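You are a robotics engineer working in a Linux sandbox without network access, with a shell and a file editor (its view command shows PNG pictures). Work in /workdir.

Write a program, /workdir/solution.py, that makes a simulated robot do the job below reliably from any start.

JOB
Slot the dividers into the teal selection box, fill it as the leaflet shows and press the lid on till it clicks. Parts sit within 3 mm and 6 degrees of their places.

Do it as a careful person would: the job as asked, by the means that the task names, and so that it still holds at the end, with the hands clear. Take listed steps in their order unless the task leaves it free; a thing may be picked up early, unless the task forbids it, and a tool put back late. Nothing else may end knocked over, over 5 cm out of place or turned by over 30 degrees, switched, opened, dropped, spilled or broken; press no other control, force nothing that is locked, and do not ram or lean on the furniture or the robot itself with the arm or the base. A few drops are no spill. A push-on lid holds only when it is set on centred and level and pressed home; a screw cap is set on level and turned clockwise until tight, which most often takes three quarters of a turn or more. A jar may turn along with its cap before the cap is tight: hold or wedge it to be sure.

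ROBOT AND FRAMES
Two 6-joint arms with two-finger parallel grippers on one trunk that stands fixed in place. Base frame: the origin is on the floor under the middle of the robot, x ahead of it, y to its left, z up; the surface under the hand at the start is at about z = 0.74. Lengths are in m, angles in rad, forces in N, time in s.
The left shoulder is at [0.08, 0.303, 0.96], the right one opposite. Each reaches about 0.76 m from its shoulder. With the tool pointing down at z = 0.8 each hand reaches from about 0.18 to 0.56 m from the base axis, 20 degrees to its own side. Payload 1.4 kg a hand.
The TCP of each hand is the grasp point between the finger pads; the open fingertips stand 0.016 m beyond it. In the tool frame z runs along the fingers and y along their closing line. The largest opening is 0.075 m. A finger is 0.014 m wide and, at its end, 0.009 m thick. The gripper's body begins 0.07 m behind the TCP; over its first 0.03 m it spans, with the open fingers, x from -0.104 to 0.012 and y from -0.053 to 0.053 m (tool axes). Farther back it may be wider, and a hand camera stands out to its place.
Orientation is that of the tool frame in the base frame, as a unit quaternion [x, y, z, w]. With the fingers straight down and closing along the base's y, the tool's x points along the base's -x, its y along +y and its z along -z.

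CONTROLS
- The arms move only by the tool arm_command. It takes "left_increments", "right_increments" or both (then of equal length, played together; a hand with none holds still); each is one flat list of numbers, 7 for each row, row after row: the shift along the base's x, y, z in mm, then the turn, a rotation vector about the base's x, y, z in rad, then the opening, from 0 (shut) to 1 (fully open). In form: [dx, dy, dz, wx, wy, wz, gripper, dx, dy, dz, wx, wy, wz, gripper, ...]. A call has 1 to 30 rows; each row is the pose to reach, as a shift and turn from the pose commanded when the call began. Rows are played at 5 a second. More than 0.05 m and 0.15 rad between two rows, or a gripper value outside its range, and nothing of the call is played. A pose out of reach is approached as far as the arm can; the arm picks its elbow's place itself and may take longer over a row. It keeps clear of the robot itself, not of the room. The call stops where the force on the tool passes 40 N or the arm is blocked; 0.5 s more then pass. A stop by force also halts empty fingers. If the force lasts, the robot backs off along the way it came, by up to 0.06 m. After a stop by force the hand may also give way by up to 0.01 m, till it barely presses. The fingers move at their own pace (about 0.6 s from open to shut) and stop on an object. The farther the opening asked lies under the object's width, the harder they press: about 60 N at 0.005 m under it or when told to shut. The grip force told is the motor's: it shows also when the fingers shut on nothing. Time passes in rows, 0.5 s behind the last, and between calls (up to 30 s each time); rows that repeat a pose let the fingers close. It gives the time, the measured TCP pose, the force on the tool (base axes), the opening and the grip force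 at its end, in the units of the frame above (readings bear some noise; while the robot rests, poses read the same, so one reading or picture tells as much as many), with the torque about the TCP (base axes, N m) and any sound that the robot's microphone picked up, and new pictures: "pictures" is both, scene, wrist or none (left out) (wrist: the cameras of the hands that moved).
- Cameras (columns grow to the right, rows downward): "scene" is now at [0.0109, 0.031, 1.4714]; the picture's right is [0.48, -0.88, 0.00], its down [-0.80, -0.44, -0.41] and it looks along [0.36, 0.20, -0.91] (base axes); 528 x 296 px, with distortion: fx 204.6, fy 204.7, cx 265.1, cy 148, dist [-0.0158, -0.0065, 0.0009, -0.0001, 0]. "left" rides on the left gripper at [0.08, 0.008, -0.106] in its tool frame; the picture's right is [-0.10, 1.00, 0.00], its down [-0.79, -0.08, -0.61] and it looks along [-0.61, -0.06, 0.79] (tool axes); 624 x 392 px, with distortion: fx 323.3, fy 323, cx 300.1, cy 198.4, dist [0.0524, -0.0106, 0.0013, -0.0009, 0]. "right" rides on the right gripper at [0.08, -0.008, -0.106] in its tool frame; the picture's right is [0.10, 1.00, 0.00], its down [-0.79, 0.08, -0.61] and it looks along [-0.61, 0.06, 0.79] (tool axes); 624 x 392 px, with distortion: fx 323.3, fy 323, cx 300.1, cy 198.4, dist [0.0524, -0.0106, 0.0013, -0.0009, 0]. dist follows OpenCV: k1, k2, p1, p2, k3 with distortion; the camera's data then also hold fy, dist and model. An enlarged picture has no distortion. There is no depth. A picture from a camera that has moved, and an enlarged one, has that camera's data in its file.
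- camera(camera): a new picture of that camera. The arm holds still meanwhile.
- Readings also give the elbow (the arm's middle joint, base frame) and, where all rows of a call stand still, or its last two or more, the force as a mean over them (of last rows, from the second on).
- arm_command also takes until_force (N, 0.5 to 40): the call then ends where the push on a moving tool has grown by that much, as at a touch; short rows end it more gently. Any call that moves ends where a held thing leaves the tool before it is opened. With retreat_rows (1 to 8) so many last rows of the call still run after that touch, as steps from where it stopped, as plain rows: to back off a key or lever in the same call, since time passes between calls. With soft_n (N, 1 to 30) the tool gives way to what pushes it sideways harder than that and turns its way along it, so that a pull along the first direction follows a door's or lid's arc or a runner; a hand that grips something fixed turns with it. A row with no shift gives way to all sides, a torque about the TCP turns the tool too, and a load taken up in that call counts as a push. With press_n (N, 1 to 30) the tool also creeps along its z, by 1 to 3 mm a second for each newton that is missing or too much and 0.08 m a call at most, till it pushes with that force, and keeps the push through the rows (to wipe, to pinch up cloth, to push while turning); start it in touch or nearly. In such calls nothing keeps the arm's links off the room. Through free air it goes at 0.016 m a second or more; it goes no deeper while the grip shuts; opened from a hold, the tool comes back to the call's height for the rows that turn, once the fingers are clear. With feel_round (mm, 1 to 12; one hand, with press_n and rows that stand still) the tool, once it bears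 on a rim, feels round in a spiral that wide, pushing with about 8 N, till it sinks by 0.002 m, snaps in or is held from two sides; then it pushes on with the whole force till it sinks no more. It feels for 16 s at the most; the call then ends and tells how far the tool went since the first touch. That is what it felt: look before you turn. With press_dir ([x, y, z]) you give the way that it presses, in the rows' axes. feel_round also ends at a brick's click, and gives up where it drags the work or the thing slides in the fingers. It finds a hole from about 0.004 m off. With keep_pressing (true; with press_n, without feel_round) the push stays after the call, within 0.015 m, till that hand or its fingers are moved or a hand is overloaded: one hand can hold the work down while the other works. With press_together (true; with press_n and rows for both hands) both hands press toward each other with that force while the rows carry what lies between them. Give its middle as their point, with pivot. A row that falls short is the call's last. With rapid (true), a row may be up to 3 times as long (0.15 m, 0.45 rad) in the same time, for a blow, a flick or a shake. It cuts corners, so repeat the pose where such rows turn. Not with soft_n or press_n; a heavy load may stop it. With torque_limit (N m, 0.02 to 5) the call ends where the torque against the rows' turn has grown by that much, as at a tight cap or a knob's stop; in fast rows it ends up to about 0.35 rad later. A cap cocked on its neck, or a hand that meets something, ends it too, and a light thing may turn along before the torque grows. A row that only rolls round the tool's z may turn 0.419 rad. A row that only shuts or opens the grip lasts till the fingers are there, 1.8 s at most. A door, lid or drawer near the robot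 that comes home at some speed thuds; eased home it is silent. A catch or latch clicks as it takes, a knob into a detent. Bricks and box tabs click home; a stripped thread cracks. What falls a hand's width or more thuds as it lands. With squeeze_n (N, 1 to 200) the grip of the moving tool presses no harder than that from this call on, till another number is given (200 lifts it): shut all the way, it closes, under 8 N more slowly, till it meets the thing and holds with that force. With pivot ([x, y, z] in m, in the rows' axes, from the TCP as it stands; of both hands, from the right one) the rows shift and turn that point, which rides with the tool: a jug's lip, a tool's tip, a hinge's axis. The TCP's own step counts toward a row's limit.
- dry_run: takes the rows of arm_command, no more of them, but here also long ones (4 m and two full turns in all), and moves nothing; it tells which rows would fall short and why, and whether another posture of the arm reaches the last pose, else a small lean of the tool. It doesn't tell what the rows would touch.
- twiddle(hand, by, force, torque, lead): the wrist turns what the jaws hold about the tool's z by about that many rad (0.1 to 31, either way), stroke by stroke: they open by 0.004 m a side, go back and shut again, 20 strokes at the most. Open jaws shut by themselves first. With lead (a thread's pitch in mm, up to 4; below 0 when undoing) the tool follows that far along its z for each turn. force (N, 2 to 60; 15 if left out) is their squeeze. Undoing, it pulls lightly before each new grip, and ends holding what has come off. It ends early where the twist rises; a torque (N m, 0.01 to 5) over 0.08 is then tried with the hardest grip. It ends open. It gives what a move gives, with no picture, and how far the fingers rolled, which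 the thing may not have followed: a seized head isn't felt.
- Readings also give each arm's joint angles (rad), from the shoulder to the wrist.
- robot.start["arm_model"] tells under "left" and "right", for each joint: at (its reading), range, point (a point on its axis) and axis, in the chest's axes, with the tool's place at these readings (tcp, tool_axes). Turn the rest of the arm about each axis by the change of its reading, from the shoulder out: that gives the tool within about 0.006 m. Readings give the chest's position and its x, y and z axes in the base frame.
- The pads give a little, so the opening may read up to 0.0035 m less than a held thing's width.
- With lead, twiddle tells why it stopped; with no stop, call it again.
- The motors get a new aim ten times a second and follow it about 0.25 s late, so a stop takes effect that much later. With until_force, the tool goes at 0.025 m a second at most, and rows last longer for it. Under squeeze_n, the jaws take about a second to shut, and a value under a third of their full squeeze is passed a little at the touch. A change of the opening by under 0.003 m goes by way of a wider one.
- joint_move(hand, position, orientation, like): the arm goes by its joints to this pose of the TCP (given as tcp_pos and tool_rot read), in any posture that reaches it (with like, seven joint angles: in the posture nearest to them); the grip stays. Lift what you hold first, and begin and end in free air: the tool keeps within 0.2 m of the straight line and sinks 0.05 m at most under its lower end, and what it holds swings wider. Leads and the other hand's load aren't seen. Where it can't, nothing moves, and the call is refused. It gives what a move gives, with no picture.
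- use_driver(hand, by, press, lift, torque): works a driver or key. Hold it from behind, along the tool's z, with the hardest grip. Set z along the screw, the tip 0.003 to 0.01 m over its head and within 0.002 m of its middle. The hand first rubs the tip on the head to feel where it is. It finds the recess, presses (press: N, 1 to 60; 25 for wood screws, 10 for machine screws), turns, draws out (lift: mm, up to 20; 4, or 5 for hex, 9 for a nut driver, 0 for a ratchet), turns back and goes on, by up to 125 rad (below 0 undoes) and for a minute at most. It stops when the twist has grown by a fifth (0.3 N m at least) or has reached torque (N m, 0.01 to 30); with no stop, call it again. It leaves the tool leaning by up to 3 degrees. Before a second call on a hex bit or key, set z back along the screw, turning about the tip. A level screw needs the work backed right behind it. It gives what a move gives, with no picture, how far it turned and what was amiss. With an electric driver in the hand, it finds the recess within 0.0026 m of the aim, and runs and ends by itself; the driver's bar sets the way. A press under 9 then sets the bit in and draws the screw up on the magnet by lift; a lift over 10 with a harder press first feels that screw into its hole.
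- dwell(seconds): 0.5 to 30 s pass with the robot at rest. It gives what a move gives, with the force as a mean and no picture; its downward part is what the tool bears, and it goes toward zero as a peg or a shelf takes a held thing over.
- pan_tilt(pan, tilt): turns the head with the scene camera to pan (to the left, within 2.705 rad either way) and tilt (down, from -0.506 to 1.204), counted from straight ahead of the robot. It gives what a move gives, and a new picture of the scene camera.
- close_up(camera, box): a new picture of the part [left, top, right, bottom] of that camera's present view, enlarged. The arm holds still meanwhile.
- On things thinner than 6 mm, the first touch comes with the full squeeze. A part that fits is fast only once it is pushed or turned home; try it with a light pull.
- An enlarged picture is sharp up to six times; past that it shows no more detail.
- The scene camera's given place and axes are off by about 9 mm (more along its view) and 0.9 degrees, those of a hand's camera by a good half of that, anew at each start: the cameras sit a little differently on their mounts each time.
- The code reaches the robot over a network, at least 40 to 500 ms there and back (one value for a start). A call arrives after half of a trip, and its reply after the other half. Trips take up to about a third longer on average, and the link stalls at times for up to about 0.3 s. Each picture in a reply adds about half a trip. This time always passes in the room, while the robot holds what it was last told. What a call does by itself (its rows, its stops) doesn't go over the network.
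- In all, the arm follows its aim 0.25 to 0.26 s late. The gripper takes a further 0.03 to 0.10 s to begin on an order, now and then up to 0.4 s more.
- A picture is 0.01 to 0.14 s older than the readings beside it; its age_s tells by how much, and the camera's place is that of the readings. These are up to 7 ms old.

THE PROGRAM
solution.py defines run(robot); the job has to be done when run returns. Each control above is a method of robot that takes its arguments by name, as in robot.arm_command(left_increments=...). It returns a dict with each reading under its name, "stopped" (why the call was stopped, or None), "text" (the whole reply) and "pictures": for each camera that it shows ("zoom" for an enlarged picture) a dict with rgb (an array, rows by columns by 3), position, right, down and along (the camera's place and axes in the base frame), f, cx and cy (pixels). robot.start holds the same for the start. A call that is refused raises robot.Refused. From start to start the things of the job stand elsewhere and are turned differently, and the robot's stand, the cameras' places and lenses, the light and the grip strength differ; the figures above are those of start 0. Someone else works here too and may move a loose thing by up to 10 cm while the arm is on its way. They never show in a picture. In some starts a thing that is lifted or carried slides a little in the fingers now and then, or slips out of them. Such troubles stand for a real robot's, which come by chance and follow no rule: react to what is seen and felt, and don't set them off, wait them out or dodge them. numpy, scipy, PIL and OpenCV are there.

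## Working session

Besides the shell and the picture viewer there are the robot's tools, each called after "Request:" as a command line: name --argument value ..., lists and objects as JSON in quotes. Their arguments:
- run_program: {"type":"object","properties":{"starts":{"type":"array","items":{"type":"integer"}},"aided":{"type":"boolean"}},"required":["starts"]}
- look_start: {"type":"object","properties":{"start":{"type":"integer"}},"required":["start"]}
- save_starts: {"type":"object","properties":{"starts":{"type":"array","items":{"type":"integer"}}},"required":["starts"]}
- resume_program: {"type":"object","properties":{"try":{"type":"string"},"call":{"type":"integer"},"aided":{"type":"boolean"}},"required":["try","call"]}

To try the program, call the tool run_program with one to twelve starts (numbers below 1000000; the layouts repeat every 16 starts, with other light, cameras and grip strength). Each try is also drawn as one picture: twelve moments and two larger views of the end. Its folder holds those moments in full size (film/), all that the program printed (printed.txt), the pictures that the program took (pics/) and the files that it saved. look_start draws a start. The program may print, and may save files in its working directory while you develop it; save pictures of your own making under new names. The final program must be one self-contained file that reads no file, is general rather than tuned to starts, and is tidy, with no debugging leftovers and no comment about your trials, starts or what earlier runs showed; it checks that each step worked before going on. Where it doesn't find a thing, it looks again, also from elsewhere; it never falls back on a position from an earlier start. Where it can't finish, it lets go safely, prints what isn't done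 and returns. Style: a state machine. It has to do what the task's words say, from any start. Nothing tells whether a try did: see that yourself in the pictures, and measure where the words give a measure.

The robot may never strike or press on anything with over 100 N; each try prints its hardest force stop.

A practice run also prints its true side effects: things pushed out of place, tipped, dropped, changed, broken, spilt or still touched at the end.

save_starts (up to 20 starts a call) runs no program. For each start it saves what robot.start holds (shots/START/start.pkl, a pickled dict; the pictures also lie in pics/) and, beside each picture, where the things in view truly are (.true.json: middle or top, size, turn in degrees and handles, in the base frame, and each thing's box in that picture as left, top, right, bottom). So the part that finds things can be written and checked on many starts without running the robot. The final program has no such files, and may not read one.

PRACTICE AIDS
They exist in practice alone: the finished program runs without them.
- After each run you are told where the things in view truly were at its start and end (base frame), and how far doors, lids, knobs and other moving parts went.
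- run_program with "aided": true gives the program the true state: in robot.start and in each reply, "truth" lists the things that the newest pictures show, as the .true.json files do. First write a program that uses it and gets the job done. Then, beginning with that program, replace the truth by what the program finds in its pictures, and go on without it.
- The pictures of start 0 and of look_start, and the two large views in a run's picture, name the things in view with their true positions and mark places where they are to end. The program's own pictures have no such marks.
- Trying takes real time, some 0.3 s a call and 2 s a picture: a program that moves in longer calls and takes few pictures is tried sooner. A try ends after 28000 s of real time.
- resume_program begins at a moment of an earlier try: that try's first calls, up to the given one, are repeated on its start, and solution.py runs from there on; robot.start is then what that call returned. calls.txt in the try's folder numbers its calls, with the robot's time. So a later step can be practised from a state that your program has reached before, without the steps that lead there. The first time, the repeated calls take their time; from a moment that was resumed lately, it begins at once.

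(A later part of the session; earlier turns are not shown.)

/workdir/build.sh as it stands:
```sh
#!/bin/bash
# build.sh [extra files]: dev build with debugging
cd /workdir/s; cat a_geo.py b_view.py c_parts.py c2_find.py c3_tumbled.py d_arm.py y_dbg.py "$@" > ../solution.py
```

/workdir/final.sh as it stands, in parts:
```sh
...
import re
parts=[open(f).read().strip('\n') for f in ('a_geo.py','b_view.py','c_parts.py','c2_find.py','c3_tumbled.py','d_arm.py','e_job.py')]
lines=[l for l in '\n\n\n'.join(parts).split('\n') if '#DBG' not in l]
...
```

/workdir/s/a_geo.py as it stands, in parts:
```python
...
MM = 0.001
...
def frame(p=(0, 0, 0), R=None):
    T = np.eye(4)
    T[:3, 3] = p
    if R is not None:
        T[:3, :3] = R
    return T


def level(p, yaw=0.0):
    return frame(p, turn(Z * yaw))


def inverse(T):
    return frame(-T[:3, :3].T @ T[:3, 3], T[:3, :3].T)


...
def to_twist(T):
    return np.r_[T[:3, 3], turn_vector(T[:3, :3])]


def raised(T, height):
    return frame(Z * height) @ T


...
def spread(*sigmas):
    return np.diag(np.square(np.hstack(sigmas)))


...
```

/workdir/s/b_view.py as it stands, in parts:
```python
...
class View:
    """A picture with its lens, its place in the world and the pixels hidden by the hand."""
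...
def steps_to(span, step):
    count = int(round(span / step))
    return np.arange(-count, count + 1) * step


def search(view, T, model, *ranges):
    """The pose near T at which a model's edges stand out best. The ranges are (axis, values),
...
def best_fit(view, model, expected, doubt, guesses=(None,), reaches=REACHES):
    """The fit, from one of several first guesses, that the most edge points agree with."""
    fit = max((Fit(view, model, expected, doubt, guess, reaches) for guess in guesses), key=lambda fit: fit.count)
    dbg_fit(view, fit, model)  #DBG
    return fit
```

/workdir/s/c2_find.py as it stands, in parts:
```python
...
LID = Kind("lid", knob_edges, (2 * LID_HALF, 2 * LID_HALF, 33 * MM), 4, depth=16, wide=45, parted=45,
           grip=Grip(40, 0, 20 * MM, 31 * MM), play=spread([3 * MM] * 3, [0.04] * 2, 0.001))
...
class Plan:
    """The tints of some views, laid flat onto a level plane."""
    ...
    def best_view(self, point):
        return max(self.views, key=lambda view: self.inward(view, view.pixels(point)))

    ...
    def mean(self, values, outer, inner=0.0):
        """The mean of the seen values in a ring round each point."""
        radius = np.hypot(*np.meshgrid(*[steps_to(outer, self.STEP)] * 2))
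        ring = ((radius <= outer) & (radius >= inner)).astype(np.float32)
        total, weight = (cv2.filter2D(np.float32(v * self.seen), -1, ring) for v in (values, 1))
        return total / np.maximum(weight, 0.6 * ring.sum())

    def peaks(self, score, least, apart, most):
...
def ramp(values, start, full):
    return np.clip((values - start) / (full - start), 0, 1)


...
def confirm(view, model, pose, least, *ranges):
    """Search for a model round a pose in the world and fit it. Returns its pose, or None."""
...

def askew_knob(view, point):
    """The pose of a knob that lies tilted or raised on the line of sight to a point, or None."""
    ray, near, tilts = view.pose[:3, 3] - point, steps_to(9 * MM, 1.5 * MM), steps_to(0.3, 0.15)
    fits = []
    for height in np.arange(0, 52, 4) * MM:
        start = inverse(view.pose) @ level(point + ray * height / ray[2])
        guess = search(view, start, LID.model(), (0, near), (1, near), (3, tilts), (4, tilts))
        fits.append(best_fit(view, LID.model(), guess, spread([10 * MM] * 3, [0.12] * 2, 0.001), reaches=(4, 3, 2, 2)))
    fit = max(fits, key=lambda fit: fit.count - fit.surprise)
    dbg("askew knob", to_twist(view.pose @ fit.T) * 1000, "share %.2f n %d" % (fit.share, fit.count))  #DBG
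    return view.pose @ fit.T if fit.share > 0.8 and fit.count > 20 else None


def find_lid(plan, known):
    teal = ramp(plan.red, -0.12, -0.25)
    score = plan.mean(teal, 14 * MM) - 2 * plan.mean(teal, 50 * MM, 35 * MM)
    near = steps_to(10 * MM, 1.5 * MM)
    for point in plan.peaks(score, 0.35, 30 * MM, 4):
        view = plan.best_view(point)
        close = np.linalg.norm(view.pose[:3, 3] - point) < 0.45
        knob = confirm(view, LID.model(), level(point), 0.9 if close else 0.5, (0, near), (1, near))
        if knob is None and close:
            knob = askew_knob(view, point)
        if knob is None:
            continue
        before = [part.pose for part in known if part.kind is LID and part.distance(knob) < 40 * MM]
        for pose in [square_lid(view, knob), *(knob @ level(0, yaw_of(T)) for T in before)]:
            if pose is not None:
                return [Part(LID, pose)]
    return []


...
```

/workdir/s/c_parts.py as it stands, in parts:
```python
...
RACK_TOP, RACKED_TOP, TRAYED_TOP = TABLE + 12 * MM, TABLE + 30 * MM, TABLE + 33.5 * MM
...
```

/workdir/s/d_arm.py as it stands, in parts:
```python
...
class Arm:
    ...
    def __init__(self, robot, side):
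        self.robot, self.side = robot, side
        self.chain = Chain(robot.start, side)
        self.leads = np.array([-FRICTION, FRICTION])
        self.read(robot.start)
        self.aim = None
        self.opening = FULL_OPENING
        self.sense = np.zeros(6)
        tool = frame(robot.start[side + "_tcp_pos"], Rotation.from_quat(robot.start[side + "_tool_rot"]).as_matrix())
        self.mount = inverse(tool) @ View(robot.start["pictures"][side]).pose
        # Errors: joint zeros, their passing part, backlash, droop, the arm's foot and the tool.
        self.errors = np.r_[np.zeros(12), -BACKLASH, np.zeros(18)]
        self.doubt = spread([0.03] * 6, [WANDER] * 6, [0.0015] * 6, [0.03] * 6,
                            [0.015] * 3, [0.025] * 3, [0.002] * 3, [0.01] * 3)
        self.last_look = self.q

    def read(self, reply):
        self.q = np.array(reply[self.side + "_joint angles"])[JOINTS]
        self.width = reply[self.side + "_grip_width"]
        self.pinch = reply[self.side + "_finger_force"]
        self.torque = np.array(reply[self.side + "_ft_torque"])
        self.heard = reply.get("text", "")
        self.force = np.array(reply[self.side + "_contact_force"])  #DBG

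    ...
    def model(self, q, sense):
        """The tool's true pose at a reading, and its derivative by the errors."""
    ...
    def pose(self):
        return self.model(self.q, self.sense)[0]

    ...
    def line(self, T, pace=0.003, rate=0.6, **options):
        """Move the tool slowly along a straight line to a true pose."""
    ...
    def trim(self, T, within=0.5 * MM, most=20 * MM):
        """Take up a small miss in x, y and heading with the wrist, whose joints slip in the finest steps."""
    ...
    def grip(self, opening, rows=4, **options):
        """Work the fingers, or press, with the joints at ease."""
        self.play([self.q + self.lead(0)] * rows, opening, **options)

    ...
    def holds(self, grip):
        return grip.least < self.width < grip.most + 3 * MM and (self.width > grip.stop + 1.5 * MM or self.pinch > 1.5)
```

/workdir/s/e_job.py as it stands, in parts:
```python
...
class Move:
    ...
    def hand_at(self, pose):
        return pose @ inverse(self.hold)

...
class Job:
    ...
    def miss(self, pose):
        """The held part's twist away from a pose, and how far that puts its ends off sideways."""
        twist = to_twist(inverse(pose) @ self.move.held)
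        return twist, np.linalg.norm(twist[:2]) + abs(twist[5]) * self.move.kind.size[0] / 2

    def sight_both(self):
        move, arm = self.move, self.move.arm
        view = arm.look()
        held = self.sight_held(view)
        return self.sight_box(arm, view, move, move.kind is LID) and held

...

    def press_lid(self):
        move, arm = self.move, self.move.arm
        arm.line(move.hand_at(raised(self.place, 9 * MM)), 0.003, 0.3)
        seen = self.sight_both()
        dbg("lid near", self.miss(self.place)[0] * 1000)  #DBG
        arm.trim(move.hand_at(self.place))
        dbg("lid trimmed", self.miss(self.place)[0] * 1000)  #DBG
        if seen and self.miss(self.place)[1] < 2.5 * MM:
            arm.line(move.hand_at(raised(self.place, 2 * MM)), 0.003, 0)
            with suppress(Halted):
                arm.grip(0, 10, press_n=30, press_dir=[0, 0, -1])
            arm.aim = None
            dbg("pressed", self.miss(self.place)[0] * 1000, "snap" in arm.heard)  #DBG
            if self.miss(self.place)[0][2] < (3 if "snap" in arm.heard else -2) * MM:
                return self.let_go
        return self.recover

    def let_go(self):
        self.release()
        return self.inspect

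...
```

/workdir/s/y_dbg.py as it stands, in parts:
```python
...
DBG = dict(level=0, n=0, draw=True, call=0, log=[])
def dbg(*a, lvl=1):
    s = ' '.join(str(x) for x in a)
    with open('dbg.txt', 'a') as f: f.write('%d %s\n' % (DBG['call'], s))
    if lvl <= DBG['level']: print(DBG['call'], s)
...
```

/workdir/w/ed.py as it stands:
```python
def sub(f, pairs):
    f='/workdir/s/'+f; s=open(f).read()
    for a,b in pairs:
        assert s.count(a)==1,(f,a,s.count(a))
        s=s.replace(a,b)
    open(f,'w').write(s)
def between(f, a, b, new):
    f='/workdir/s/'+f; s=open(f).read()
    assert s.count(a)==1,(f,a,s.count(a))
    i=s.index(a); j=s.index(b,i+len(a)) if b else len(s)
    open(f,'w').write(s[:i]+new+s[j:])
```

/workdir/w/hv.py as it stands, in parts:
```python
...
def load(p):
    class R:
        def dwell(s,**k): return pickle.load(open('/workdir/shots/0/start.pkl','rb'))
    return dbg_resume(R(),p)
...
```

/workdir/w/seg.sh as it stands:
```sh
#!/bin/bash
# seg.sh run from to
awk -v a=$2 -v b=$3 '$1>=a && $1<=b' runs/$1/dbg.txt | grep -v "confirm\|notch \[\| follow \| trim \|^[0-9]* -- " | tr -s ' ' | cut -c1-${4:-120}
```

View /tmp/m.png

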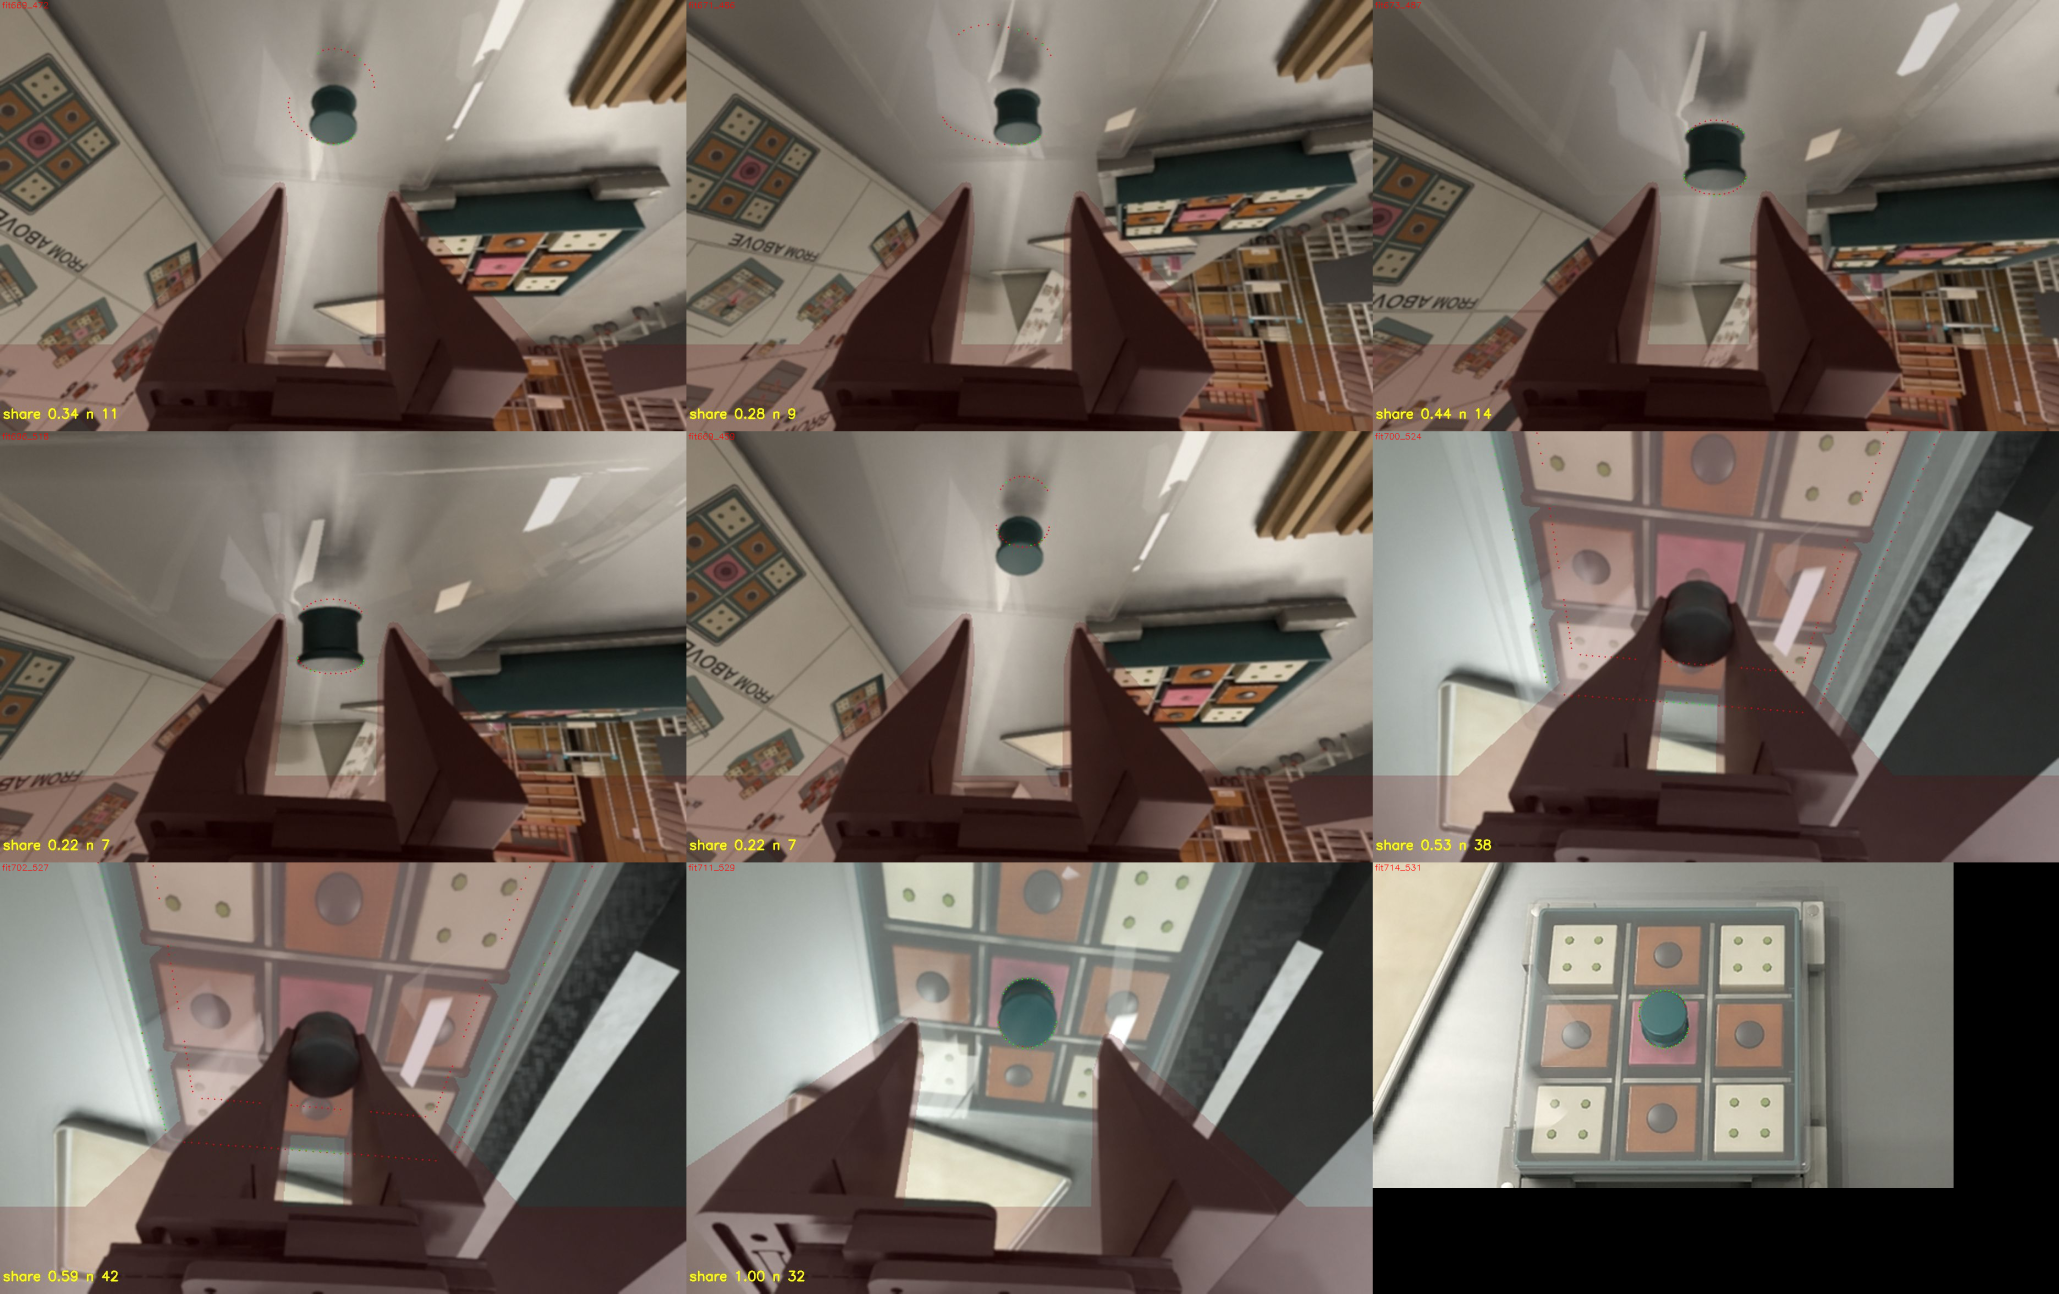

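```bash
cd /workdir; awk '$1>=525' runs/055_start255/dbg.txt | grep -v "follow\| trim \|clasp\|^[0-9]* -- " | tr -s ' ' | cut -c1-200 | head -60; grep -h "snap" runs/05[5-9]*/dbg.txt | sed 's/^[0-9]* *//' | sort | uniq -c | sort -rn | head; ls runs/055_start255 | grep -v "^fit\|^state"
```

```text
526 seek held [-0.1 0. -0. -0. -8.1 -0. ] share 0.96 n 22 w 25.9
526 box right [ 1. 0.2 1.3 0.5 -2.7 2.1] share 0.92 n 79 s 2.3
526 align [-0.7 0.8 -1.6 -0.3 -6.9 -0.4]
528 seek held [0.1 0. 0. 0.5 3. 0. ] share 1.00 n 22 w 25.9
528 box right [-1.8 -0.2 -1.4 -3.4 3.3 5.1] share 0.82 n 70 s 2.8
528 lid near [ 1.8 -2.9 11.8 -13.1 -2.9 -3.3]
531 lid trimmed [ 0.2 -0.2 11.9 6. -6.1 0.5]
533 pressed [ 3.7 -1.4 6.4 -6.5 -30.6 2. ] False
533 RECOVER 25.9 [393.1 84.9 815.4]
538 seek held [ 0.9 0. -0.7 1.2 5.4 0. ] share 0.91 n 21 w 25.8
538 square lid -3.6 deg, 13.6
540 seek held [-0.3 0. 0.1 0.1 -0.2 -0. ] share 1.00 n 22 w 25.8
542 seek held [0. 0. 0. 0.1 2.3 0. ] share 1.00 n 22 w 25.8
542 box right [-0.1 1.1 0.4 1.5 -1.1 3.2] share 0.87 n 75 s 1.1
542 align [ 0.6 4. 1.4 12.7 2.7 7.3]
549 seek held [-0.1 -0. 0. -0.6 1.1 0. ] share 0.91 n 20 w 25.8
549 box right [-0. 1.2 1.4 2.1 -1.7 2.3] share 0.89 n 77 s 2.3
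549 align [ -1.9 0.2 -0.4 -10.7 18.5 -0.5]
553 seek held [0. 0. 0. 0.9 1.4 0. ] share 1.00 n 22 w 25.8
553 box right [ 0.5 0. -0.1 -0.2 -0.3 -0.7] share 0.86 n 74 s 0.8
553 align [ 0.6 1.1 -0.2 -3. 4.1 3.6]
555 seek held [-0. 0. 0. -0.1 0.2 -0. ] share 1.00 n 22 w 25.8
555 box right [ 0.6 -0. -0.1 -0.7 -0.7 0.5] share 0.85 n 73 s 1.1
555 align [ 0.1 0.7 -0.2 -6.9 7.2 3.3]
557 seek held [-0.1 0. 0.1 -0.7 4.7 0. ] share 1.00 n 22 w 25.8
557 box right [ 0.4 -0.8 -1.4 -2.5 1.4 -1.1] share 0.83 n 71 s 2.1
557 lid near [-0.9 2. 10.5 0.3 9.2 2.7]
562 lid trimmed [ 0.6 0.7 12. -16.2 12.2 4.8]
564 pressed [ 3.8 1. -2.1 -15.6 -15.6 12.7] False
570 box right [-0.5 0.4 -0.2 0. 0.6 0.5] share 0.92 n 83 s 0.6
570 placed lid [0. 0.] world [0.1 0.2] 0.0 deg share 0.97
573 head box [ 0.4 0.9 0.5 0.4 -0.5 -0.2] share 1.00
573 placed lid [0. 0.] world [-0.3 -0.8] -0.0 deg share 1.00
     29 ! None ['heard: snap']
calls.txt
dbg.txt
film
film.png
keep.pkl
pics
printed.txt
solution.py
```

```bash
cd /workdir; awk '$1>=557 && $1<=573' runs/055_start255/dbg.txt | tr -s ' ' | cut -c1-200; tail -3 runs/055_start255/printed.txt | cut -c1-1200; for d in runs/055_*; do echo $d $(grep -c "heard: snap" $d/dbg.txt) $(tail -1 $d/printed.txt | cut -c1-50); done
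```

```text
557 seek held [-0.1 0. 0.1 -0.7 4.7 0. ] share 1.00 n 22 w 25.8
557 box right [ 0.4 -0.8 -1.4 -2.5 1.4 -1.1] share 0.83 n 71 s 2.1
557 lid near [-0.9 2. 10.5 0.3 9.2 2.7]
557 trim [ 1.9 0.9 -2.7]
558 follow right [ 1. -2. -2. 0.1 -1.7 0. ] leads [[-5, -41, -24, -22, -26, -15], [9, 23, 14, 17, 20, 10]]
558 trim [ 0.3 -1.1 -2.9]
559 follow right [ 2. 0. 0. -1.3 2. -2. ] leads [[-5, -41, -24, -22, -26, -15], [9, 23, 14, 18, 18, 10]]
559 trim [ 0.2 -0.9 -4.4]
560 follow right [ 2. 0. 0. -2. -2.1 -0.6] leads [[-5, -41, -24, -22, -26, -15], [9, 23, 14, 19, 20, 10]]
560 trim [ 0.8 -1.3 -3.9]
561 follow right [ 0. 0. 0. -2. -7.5 0. ] leads [[-5, -41, -24, -22, -26, -15], [9, 23, 14, 21, 25, 10]]
561 trim [ 0.8 -1.3 -3.9]
562 follow right [ 0. 0. 0. 0. -4.5 -2. ] leads [[-5, -41, -24, -22, -26, -15], [9, 23, 14, 21, 28, 10]]
562 trim [ 0.6 -0.6 -4.8]
562 lid trimmed [ 0.6 0.7 12. -16.2 12.2 4.8]
563 follow right [ 3.6 -9.9 4.3 -6.2 1. 0.9] leads [[-5, -41, -24, -22, -26, -15], [9, 23, 14, 21, 28, 10]]
564 pressed [ 3.8 1. -2.1 -15.6 -15.6 12.7] False
564 -- let_go
567 follow right [ -1.4 1. -10. -2.8 0.2 -1.4] leads [[-5, -41, -24, -22, -26, -15], [9, 23, 14, 21, 28, 10]]
567 -- inspect
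570 box right [-0.5 0.4 -0.2 0. 0.6 0.5] share 0.92 n 83 s 0.6
570 placed lid [0. 0.] world [0.1 0.2] 0.0 deg share 0.97
570 -- choose
570 -- audit
571 follow right [ 0.2 -6.7 8.9 -16.2 0.1 0.2] leads [[-5, -41, -24, -22, -26, -15], [9, 23, 14, 21, 28, 10]]
572 follow right [ 3.3 -17.6 -13.3 3.5 -5.4 -0.6] leads [[-6, -36, -20, -22, -25, -15], [9, 23, 14, 20, 28, 11]]
573 head box [ 0.4 0.9 0.5 0.4 -0.5 -0.2] share 1.00
573 placed lid [0. 0.] world [-0.3 -0.8] -0.0 deg share 1.00
573 -- choose
573 -- finish
The box is filled and its lid is on.
runs/055_start248 1 The box is filled and its lid is on.
runs/055_start249 1 The box is filled and its lid is on.
runs/055_start250 1 The box is filled and its lid is on.
runs/055_start251 1 The box is filled and its lid is on.
runs/055_start252 1 The box is filled and its lid is on.
runs/055_start253 1 The box is filled and its lid is on.
runs/055_start254 1 The box is filled and its lid is on.
runs/055_start255 0 The box is filled and its lid is on.
runs/055_start256 1 The box is filled and its lid is on.
runs/055_start257 1 The box is filled and its lid is on.
runs/055_start258 1 The box is filled and its lid is on.
runs/055_start259 0 Not done: 1 x raspberry brownie, 4 x toffee browni
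```

View /workdir/runs/055_start255/film.png

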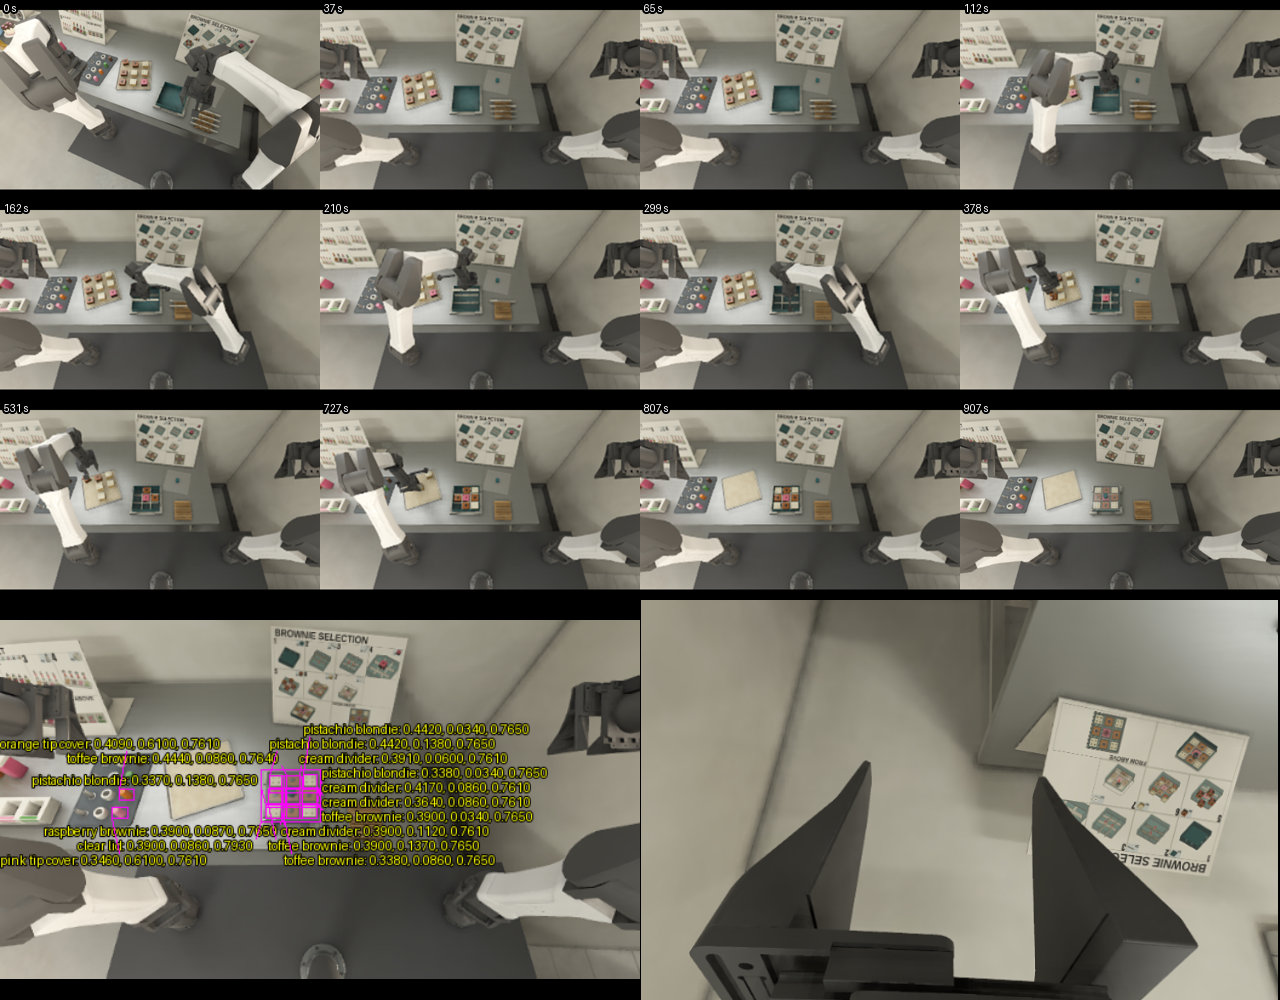

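```bash
cd /workdir; sed -n 95,187p s/b_view.py; ls runs/059_start207/pics | grep right | tail -32 | tr '\n' ' '; grep -l "askew knob" runs/05*/dbg.txt | tr '\n' ' '; sed -n 1,40p w/fal.py
```

```text
        return points, uv, along, across * np.where(np.sum(across * outward, 1) < 0, -1, 1)[:, None]


def steps_to(span, step):
    count = int(round(span / step))
    return np.arange(-count, count + 1) * step


def search(view, T, model, *ranges):
    """The pose near T at which a model's edges stand out best. The ranges are (axis, values),
    with the axes of a twist: 0 to 2 shift and 3 to 5 turn."""
    grids = [[np.zeros(1)] * 3, [np.zeros(1)] * 3]
    for axis, values in ranges:
        grids[axis // 3][axis % 3] = values
    shifts, spins = (np.stack(np.meshgrid(*grid), -1).reshape(-1, 3) for grid in grids)
    best = (-np.inf, T)
    for spin in spins:
        turned = T @ frame(R=turn(spin))
        votes, count = np.zeros(len(shifts)), 10
        for edge in model(inverse(turned)[:3, 3]):
            points, _, _, across = edge.pictured(view, turned)
            uv = view.project(apply(turned, points) + (shifts @ T[:3, :3].T)[:, None])
            cell = np.clip(np.round(uv).astype(int), 0, view.size - 1)
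            slope = np.einsum("spcd,pd->spc", view.slopes[cell[..., 1], cell[..., 0]], across)
            strength = np.linalg.norm(slope, axis=2) if edge.tone is None else -slope @ edge.tone
            votes += np.sum(view.shows(uv) * strength / (np.abs(strength) + 3 * edge.least), 1)
            count += len(points)
        if votes.max() / count > best[0]:
            best = (votes.max() / count, T @ frame(shifts[np.argmax(votes)], turn(spin)))
    return best[1]


def trace(view, T, edge, reach):
    """Look for an edge within `reach` pixels of where the model's pose T puts it."""
    points, uv, along, across = edge.pictured(view, T)
    steps = np.arange(-reach - 4, reach + 4.1, 0.5)
    grid = uv[:, None] + steps[:, None] * across[:, None]
    strip = np.mean([view.colours(grid + k * along[:, None]) for k in np.arange(-edge.span, edge.span + 0.1, 1.5)], 0)
    if edge.line:
        strength = -4 * gaussian_filter1d(strip @ edge.tone, 2.4, axis=1, order=2)
    else:
        slope = 2 * gaussian_filter1d(strip, 1.5, axis=1, order=1)
        strength = np.linalg.norm(slope, axis=2) if edge.tone is None else -slope @ edge.tone
    left, mid, right = strength[:, 7:-9], strength[:, 8:-8], strength[:, 9:-7]
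    peaks = mid * ((mid >= left) & (mid > right) & (mid > edge.least))
    best = np.argmax(peaks / (1 + (steps[8:-8] / reach) ** 2), 1)
    rows = np.arange(len(points))
    a, b, c = left[rows, best], mid[rows, best], right[rows, best]
    offset = steps[8:-8][best] + np.clip(0.25 * (a - c) / np.minimum(a - 2 * b + c, -1e-6), -0.5, 0.5)
    hits = uv + offset[:, None] * across
    found = (peaks[rows, best] > 0) & view.shows(hits)
    return points[found], hits[found], across[found], len(points)


class Fit:
    """Pose T of a model in a camera's frame, from its edges and from an expected pose with the
    covariance `doubt`. `share` is the part of the visible edge points that agree with it."""

    def __init__(self, view, model, expected, doubt, guess, reaches):
        self.T = expected if guess is None else guess
        self.doubt, self.share, self.count = doubt, 0.0, 0
        prior = np.linalg.inv(doubt)
        for reach in reaches:
            traces = [trace(view, self.T, edge, reach) for edge in model(inverse(self.T)[:3, 3])]
            if sum(len(t[0]) for t in traces) < 6:
                self.share, self.count = 0.0, 0
                break
            points, hits, across = (np.concatenate([t[i] for t in traces]) for i in range(3))
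            scale = max(reach / 4, 0.5)

            def misses(T):
                return np.sum((view.project(apply(T, points)) - hits) * across, 1)

            for _ in range(4):
                miss = misses(self.T)
                J = np.array([misses(self.T @ from_twist(d)) - miss for d in 1e-6 * np.eye(6)]).T / 1e-6
                weight = 1 / (1 + (miss / scale) ** 2) / (1 + scale ** 2)
                self.doubt = np.linalg.inv(J.T @ (J * weight[:, None]) + prior)
                pull = J.T @ (weight * miss) + prior @ to_twist(inverse(expected) @ self.T)
                self.T = self.T @ from_twist(-self.doubt @ pull)
            self.count = int(np.sum(np.abs(misses(self.T)) < 1.0))
            self.share = self.count / sum(t[3] for t in traces)
        self.shift = to_twist(inverse(expected) @ self.T)
        self.surprise = float(np.sqrt(self.shift @ prior @ self.shift))


def best_fit(view, model, expected, doubt, guesses=(None,), reaches=REACHES):
    """The fit, from one of several first guesses, that the most edge points agree with."""
    fit = max((Fit(view, model, expected, doubt, guess, reaches) for guess in guesses), key=lambda fit: fit.count)
    dbg_fit(view, fit, model)  #DBG
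    return fit


198_right.json 198_right.png 204_right.json 204_right.png 722_right.json 722_right.png 724_right.json 724_right.png 726_right.json 726_right.png 741_right.json 741_right.png 743_right.json 743_right.png 745_right.json 745_right.png 750_right.json 750_right.png 755_right.json 755_right.png 757_right.json 757_right.png 772_right.json 772_right.png 774_right.json 774_right.png 776_right.json 776_right.png 791_right.json 791_right.png 808_right.json 808_right.png runs/059_start207/dbg.txt import sys; sys.path.insert(0,'/workdir/w')
from hv import *
def cases(pat='057'):
    out=[]
    for d in sorted(glob.glob(f'/workdir/runs/{pat}_*')):
        for call,tag,k in pickle.load(open(d+'/keep.pkl','rb')):
            if tag!='fallen': continue
            V=[]
            for p,pose,hid in k['views']:
                v=View(p); v.pose=pose; v.hidden=hid.copy(); V.append(v)
            k['V']=V; k['id']='%s@%d'%(d.split('start')[1],call); out.append(k)
    return out
def crop(v,p,half=0.05,size=200,im=None):
    uv=v.pixels(np.array(p)); r=v.focal[0]*half/np.linalg.norm(v.pose[:3,3]-p)
    M=np.array([[size/2/r,0,size/2-uv[0]*size/2/r],[0,size/2/r,size/2-uv[1]*size/2/r]])
    return cv2.warpAffine(np.uint8(v.rgb[...,::-1]),M,(size,size),flags=cv2.INTER_CUBIC),M
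if __name__=='__main__':
    from mont import mont
    ims=[]
    for i,k in enumerate(cases()):
        t=k['new'][0] if k['new'] else None
        print(i,k['id'],k['kind'][:4],t and (t['centre'],t['yaw'],t['tilt']),len(k['new']))
        p=np.array(t['centre']) if t else np.r_[k['at'][:2],0.76]
        for j in (0,1):
            im=crop(k['V'][j],p,0.055,170)[0]; cv2.putText(im,str(i),(3,14),0,0.5,(0,0,255),1); ims.append(im)
    mont(ims,'/tmp/m.png',10)
```

```bash
cd /workdir; cat > /tmp/e.py <<'E'
import sys; sys.path.insert(0,'/workdir/w')
from ed import *
between('c2_find.py','def askew_knob','        if knob is None:\n            continue','''def askew_knob(view, point):
    """The pose of a knob that lies tilted or raised on the line of sight to a point, or None."""
    ray, near = view.pose[:3, 3] - point, steps_to(9 * MM, 1.5 * MM)
    doubt, fits = spread([10 * MM] * 3, [0.12] * 2, 0.001), []
    for height, tilts in product(np.arange(-8, 52, 4) * MM, (steps_to(0, 1), steps_to(0.3, 0.15))):
        start = inverse(view.pose) @ level(point + ray * height / ray[2])
        guess = search(view, start, LID.model(), (0, near), (1, near), (3, tilts), (4, tilts))
        fits.append(best_fit(view, LID.model(), frame(guess[:3, 3], start[:3, :3]), doubt, [guess], (4, 3, 2, 2)))
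    fit = max(fits, key=lambda fit: fit.count - fit.surprise)
    dbg("askew knob", to_twist(view.pose @ fit.T) * 1000, "share %.2f n %d" % (fit.share, fit.count))  #DBG
    return view.pose @ fit.T if fit.share > 0.8 and fit.count > 20 else None


def find_lid(plan, known):
    teal = ramp(plan.red, -0.12, -0.25)
    score = plan.mean(teal, 14 * MM) - 2 * plan.mean(teal, 50 * MM, 35 * MM)
    near = steps_to(12 * MM, 1.5 * MM)
    for peak in plan.peaks(score, 0.35, 30 * MM, 4):
        view = plan.best_view(peak)
        # The teal patch is centred on the knob's waist, which lies under the plane.
        ray = view.pose[:3, 3] - peak
        point, close = peak - 11 * MM * (ray / ray[2] - Z), np.linalg.norm(ray) < 0.45
        knob = confirm(view, LID.model(), level(point), 0.9 if close else 0.5, (0, near), (1, near))
        if knob is None and close:
            knob = askew_knob(view, point)
''')
sub('d_arm.py',[('''        self.heard = reply.get("text", "")
''','''        self.snaps += "snap" in reply.get("text", "")
'''),('''        self.read(robot.start)
''','''        self.snaps = 0
        self.read(robot.start)
''')])
between('e_job.py','    def press_lid','    def let_go','''    def press_lid(self):
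        """Press the lid home. Only its snap tells that it holds."""
        move, arm = self.move, self.move.arm
        snaps = arm.snaps
        arm.line(move.hand_at(raised(self.place, 9 * MM)), 0.003, 0.3)
        seen = self.sight_both()
        dbg("lid near", self.miss(self.place)[0] * 1000)  #DBG
        arm.trim(move.hand_at(self.place))
        dbg("lid trimmed", self.miss(self.place)[0] * 1000)  #DBG
        if seen and self.miss(self.place)[1] < 2.5 * MM:
            with suppress(Halted):
                arm.line(move.hand_at(raised(self.place, 2 * MM)), 0.003, 0)
                arm.grip(0, 10, press_n=30, press_dir=[0, 0, -1])
            arm.aim = None
            dbg("pressed", self.miss(self.place)[0] * 1000, arm.snaps > snaps)  #DBG
        return self.let_go if arm.snaps > snaps else self.recover

''')
E
python3 /tmp/e.py; ./build.sh e_job.py; cat > /tmp/t.py <<'E'
import sys; sys.path.insert(0,'/workdir/w')
from hv import *
import json, hv, solution
solution.DBG['level']=3
d='/workdir/runs/059_start207/pics/'
for n in (722,724,726,741,743,745,772):
    p=json.load(open(d+'%d_right.json'%n)); p['rgb']=cv2.imread(d+'%d_right.png'%n)[...,::-1]
    try: v=View(p)
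    except Exception as e: print(p.keys()); raise
    v.hidden[int(0.6*392):]=1
    plan=Plan([v],TRAYED_TOP,np.array([.35,-.3]),np.array([.68,.1]))
    print(n); f=find_lid(plan,[]); print('  ->',[to_twist(x.pose)*1000 for x in f])
E
cd /tmp; python3 /tmp/t.py; sed -n 1,20p /workdir/w/hv.py
```

```text
722
0 confirm [533.5 -97.9 773.5] [535.  -92.3 773.5] share 0.94 n 30
0 square lid -8.8 deg, 34.7
  -> [array([ 535. ,  -92.3,  773.5,    0. ,    0. , -153. ])]
724
0 confirm [537.8 -98.4 773.5] [539.3 -90.8 775.2] share 0.56 n 18
0 askew knob [536.7 -97.2 779.   -9.7 -78.5  -0. ] share 1.00 n 32
0 square lid -10.3 deg, 37.0
  -> [array([ 536.7,  -97.2,  779. ,   -2.6,  -79.2, -179.9])]
726
0 confirm [534.1 -94.5 773.5] [537.1 -82.9 773.9] share 0.75 n 24
0 askew knob [532.5 -94.4 777.8  -5.9 -98.5  -0. ] share 1.00 n 32
0 square lid -10.3 deg, 28.6
  -> [array([ 532.5,  -94.4,  777.8,    2.9,  -98.8, -179.9])]
741
0 confirm [534.9 -97.9 773.5] [535.2 -92.9 773.5] share 0.97 n 31
0 square lid -9.3 deg, 25.0
  -> [array([ 535.2,  -92.9,  773.5,    0. ,    0. , -162. ])]
743
0 confirm [537.8 -98.4 773.5] [539.5 -91.1 775.2] share 0.66 n 21
0 askew knob [536.9 -97.3 778.9 -14.3 -77.5  -0. ] share 1.00 n 32
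0 square lid -12.9 deg, 44.2
  -> [array([ 536.9,  -97.3,  778.9,   -5.6,  -78.8, -224.9])]
745
0 confirm [535.8 -90.5 773.5] [537.  -83.3 773.7] share 0.72 n 23
0 askew knob [532.5 -94.2 777.4  -8.4 -95.7  -0. ] share 1.00 n 32
0 square lid -10.8 deg, 28.5
  -> [array([ 532.5,  -94.2,  777.4,    0.7,  -96.2, -188.9])]
772
0 confirm [534.9 -97.9 773.5] [535.2 -92.5 773.4] share 0.94 n 30
0 square lid -9.8 deg, 20.7
  -> [array([ 535.2,  -92.5,  773.4,    0. ,    0. , -171. ])]
import sys,pickle,json,glob; sys.path.insert(0,'/workdir')
from solution import *
import solution
DBG['draw']=False
def pic(f):
    p=json.load(open(f[:-4]+'.json')); p['rgb']=cv2.imread(f)[...,::-1].copy(); return p
def load(p):
    class R:
        def dwell(s,**k): return pickle.load(open('/workdir/shots/0/start.pkl','rb'))
    return dbg_resume(R(),p)
def survey_views(run):
    j=load(sorted(glob.glob(f'/workdir/runs/{run}/state*.pkl'))[0]); V=[]
    for f in sorted(glob.glob(f'/workdir/runs/{run}/pics/*_zoom.png'))[1:7]:
        v=View(pic(f)); v.pose=j.scene_fix@v.pose; V.append(v)
    return j,V
import re,os
def hand_pics(run):
    """call number -> picture file, for the camera calls"""
    calls=[int(l.split()[0]) for l in open(f'/workdir/runs/{run}/calls.txt') if l.strip().endswith('camera')]
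    files=sorted((f for f in glob.glob(f'/workdir/runs/{run}/pics/*.png') if re.search(r'_(left|right)\.png',f) and '/000_' not in f),key=lambda f:int(os.path.basename(f).split('_')[0]))
```

```bash
cd /workdir; w/seg.sh 059_start201 756 812 130 | grep -v "tumbled .* 1 \[\|square lid\|found\|survey"; w/seg.sh 059_start201 879 893 130;  d=runs/059_start201; e=runs/059_start209; ls $d/fit7[67]* $d/fit8[01]* $d/fit88* $e/fit2[23]* | tr '\n' ' '
```

```text
756 tumbled pistach 2 [351.7 -62.6 768.2] tilt 90 merit 2.2
756 == R pistachio blondie ('right', 'cost 6.1 lying 1.57 pitch -0.4>0.7 yaw 1.7>0.8 tilt 0.47 depth -15 pick 3.9 roll -0.01')
760 aim [ -1.9 0.2 -2.1 -10. 6.4 14.6] share 1.00 s 1.0
760 miss [ -1.6 2. -2.4 12. -12.9 -10.3]
766 last look [-0.4 -1.6 0.5 -1.1 0.3 2.2] share 0.98
767 clasp 47.1/1.2
768 clasp 47.1/0.5
769 clasp 43.8/2.6
770 clasp 43.8/2.1
771 clasp 43.8/2.0
772 clasp 43.8/1.8
773 clasp 43.8/1.9
773 grasp off [ 0. -0. 0. -0. 1.3 0. ] width 43.8 1.9
773 BACK OFF
798 tumbled pistach 2 [348.8 -66.4 768.4] tilt 98 merit 1.9
798 == R pistachio blondie ('left', 'cost 6.1 lying -1.70 pitch 0.0>-0.1 yaw -1.5>0.0 tilt -1.60 depth -14 pick 3.0 roll 0.00')
802 aim [ 0.1 -0.1 -1. 1.5 35. -5.9] share 0.87 s 0.9
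802 miss [ 1.4 1.4 0.1 -37.5 4.7 4.2]
805 last look [-0.4 -0.5 0.9 0.2 0.1 -2.2] share 0.67
806 clasp 42.7/3.6
807 clasp 42.1/3.4
808 clasp 42.1/3.4
809 clasp 42.1/3.0
810 clasp 42.0/2.9
811 clasp 42.0/2.7
812 clasp 42.0/3.1
812 grasp off [-3. 0. 0.8 -0. 2.9 -0. ] width 42.0 3.1
812 BACK OFF
879 tumbled pistach 2 [348.2 -61.7 767.5] tilt 90 merit 1.9
879 == R pistachio blondie ('left', 'cost 6.5 lying -1.56 pitch 0.0>0.0 yaw -1.6>0.0 tilt -1.56 depth -14 pick 3.5 roll 0.02')
883 aim [ 1.2 -0.7 -4.7 0.1 20.8 18. ] share 0.62 s 1.6
883 miss [ 0.9 1.7 -2.4 -28.8 -21. -0.8]
886 last look [-0.5 0.1 0.2 -0.5 -2.4 -4.3] share 0.57
887 clasp 41.5/3.7
888 clasp 41.5/3.5
889 clasp 41.5/3.0
890 clasp 41.5/2.9
891 clasp 41.5/3.3
892 clasp 41.5/3.1
893 clasp 41.5/3.0
893 grasp off [-1.3 0. 0.7 -0. 0.1 -0. ] width 41.5 3.0
893 BACK OFF
runs/059_start201/fit760_547.jpg runs/059_start201/fit766_548.jpg runs/059_start201/fit802_572.jpg runs/059_start201/fit805_573.jpg runs/059_start201/fit883_621.jpg runs/059_start201/fit886_622.jpg runs/059_start209/fit224_197.jpg runs/059_start209/fit231_198.jpg 
```

```bash
cd /workdir; ls; wc -l s/*.py; cat final.sh build.sh
```

```text
build.sh
final.sh
final_046.py
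pics
res.sh
runs
s
s_bak_025
s_bak_028
s_bak_030
s_bak_035
s_bak_042
s_bak_045
s_bak_049
s_bak_056
shots
solution.py
start0
w
    94 s/a_geo.py
   187 s/b_view.py
   355 s/c2_find.py
   124 s/c3_tumbled.py
    91 s/c_parts.py
   332 s/d_arm.py
   972 s/e_job.py
    29 s/x1.py
    17 s/x10.py
    21 s/x11.py
    26 s/x12.py
    12 s/x13.py
    45 s/x14.py
     3 s/x15.py
    22 s/x16.py
    29 s/x17.py
    14 s/x18.py
    52 s/x19.py
    36 s/x2.py
    22 s/x20.py
    18 s/x3.py
    27 s/x4.py
     9 s/x5.py
    35 s/x6.py
     8 s/x7.py
    28 s/x8.py
    23 s/x9.py
    48 s/x_common.py
    71 s/y_dbg.py
  2750 total
#!/bin/bash
# final.sh: the program without its debugging
cd /workdir/s
python3 - <<'P'
import re
parts=[open(f).read().strip('\n') for f in ('a_geo.py','b_view.py','c_parts.py','c2_find.py','c3_tumbled.py','d_arm.py','e_job.py')]
lines=[l for l in '\n\n\n'.join(parts).split('\n') if '#DBG' not in l]
open('/workdir/solution.py','w').write('\n'.join(lines).rstrip('\n')+'\n')
P
cd /workdir; python3 w/lint.py; grep -n -i "dbg\|pickle\|open(" solution.py; wc -l solution.py
#!/bin/bash
# build.sh [extra files]: dev build with debugging
cd /workdir/s; cat a_geo.py b_view.py c_parts.py c2_find.py c3_tumbled.py d_arm.py y_dbg.py "$@" > ../solution.py
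```

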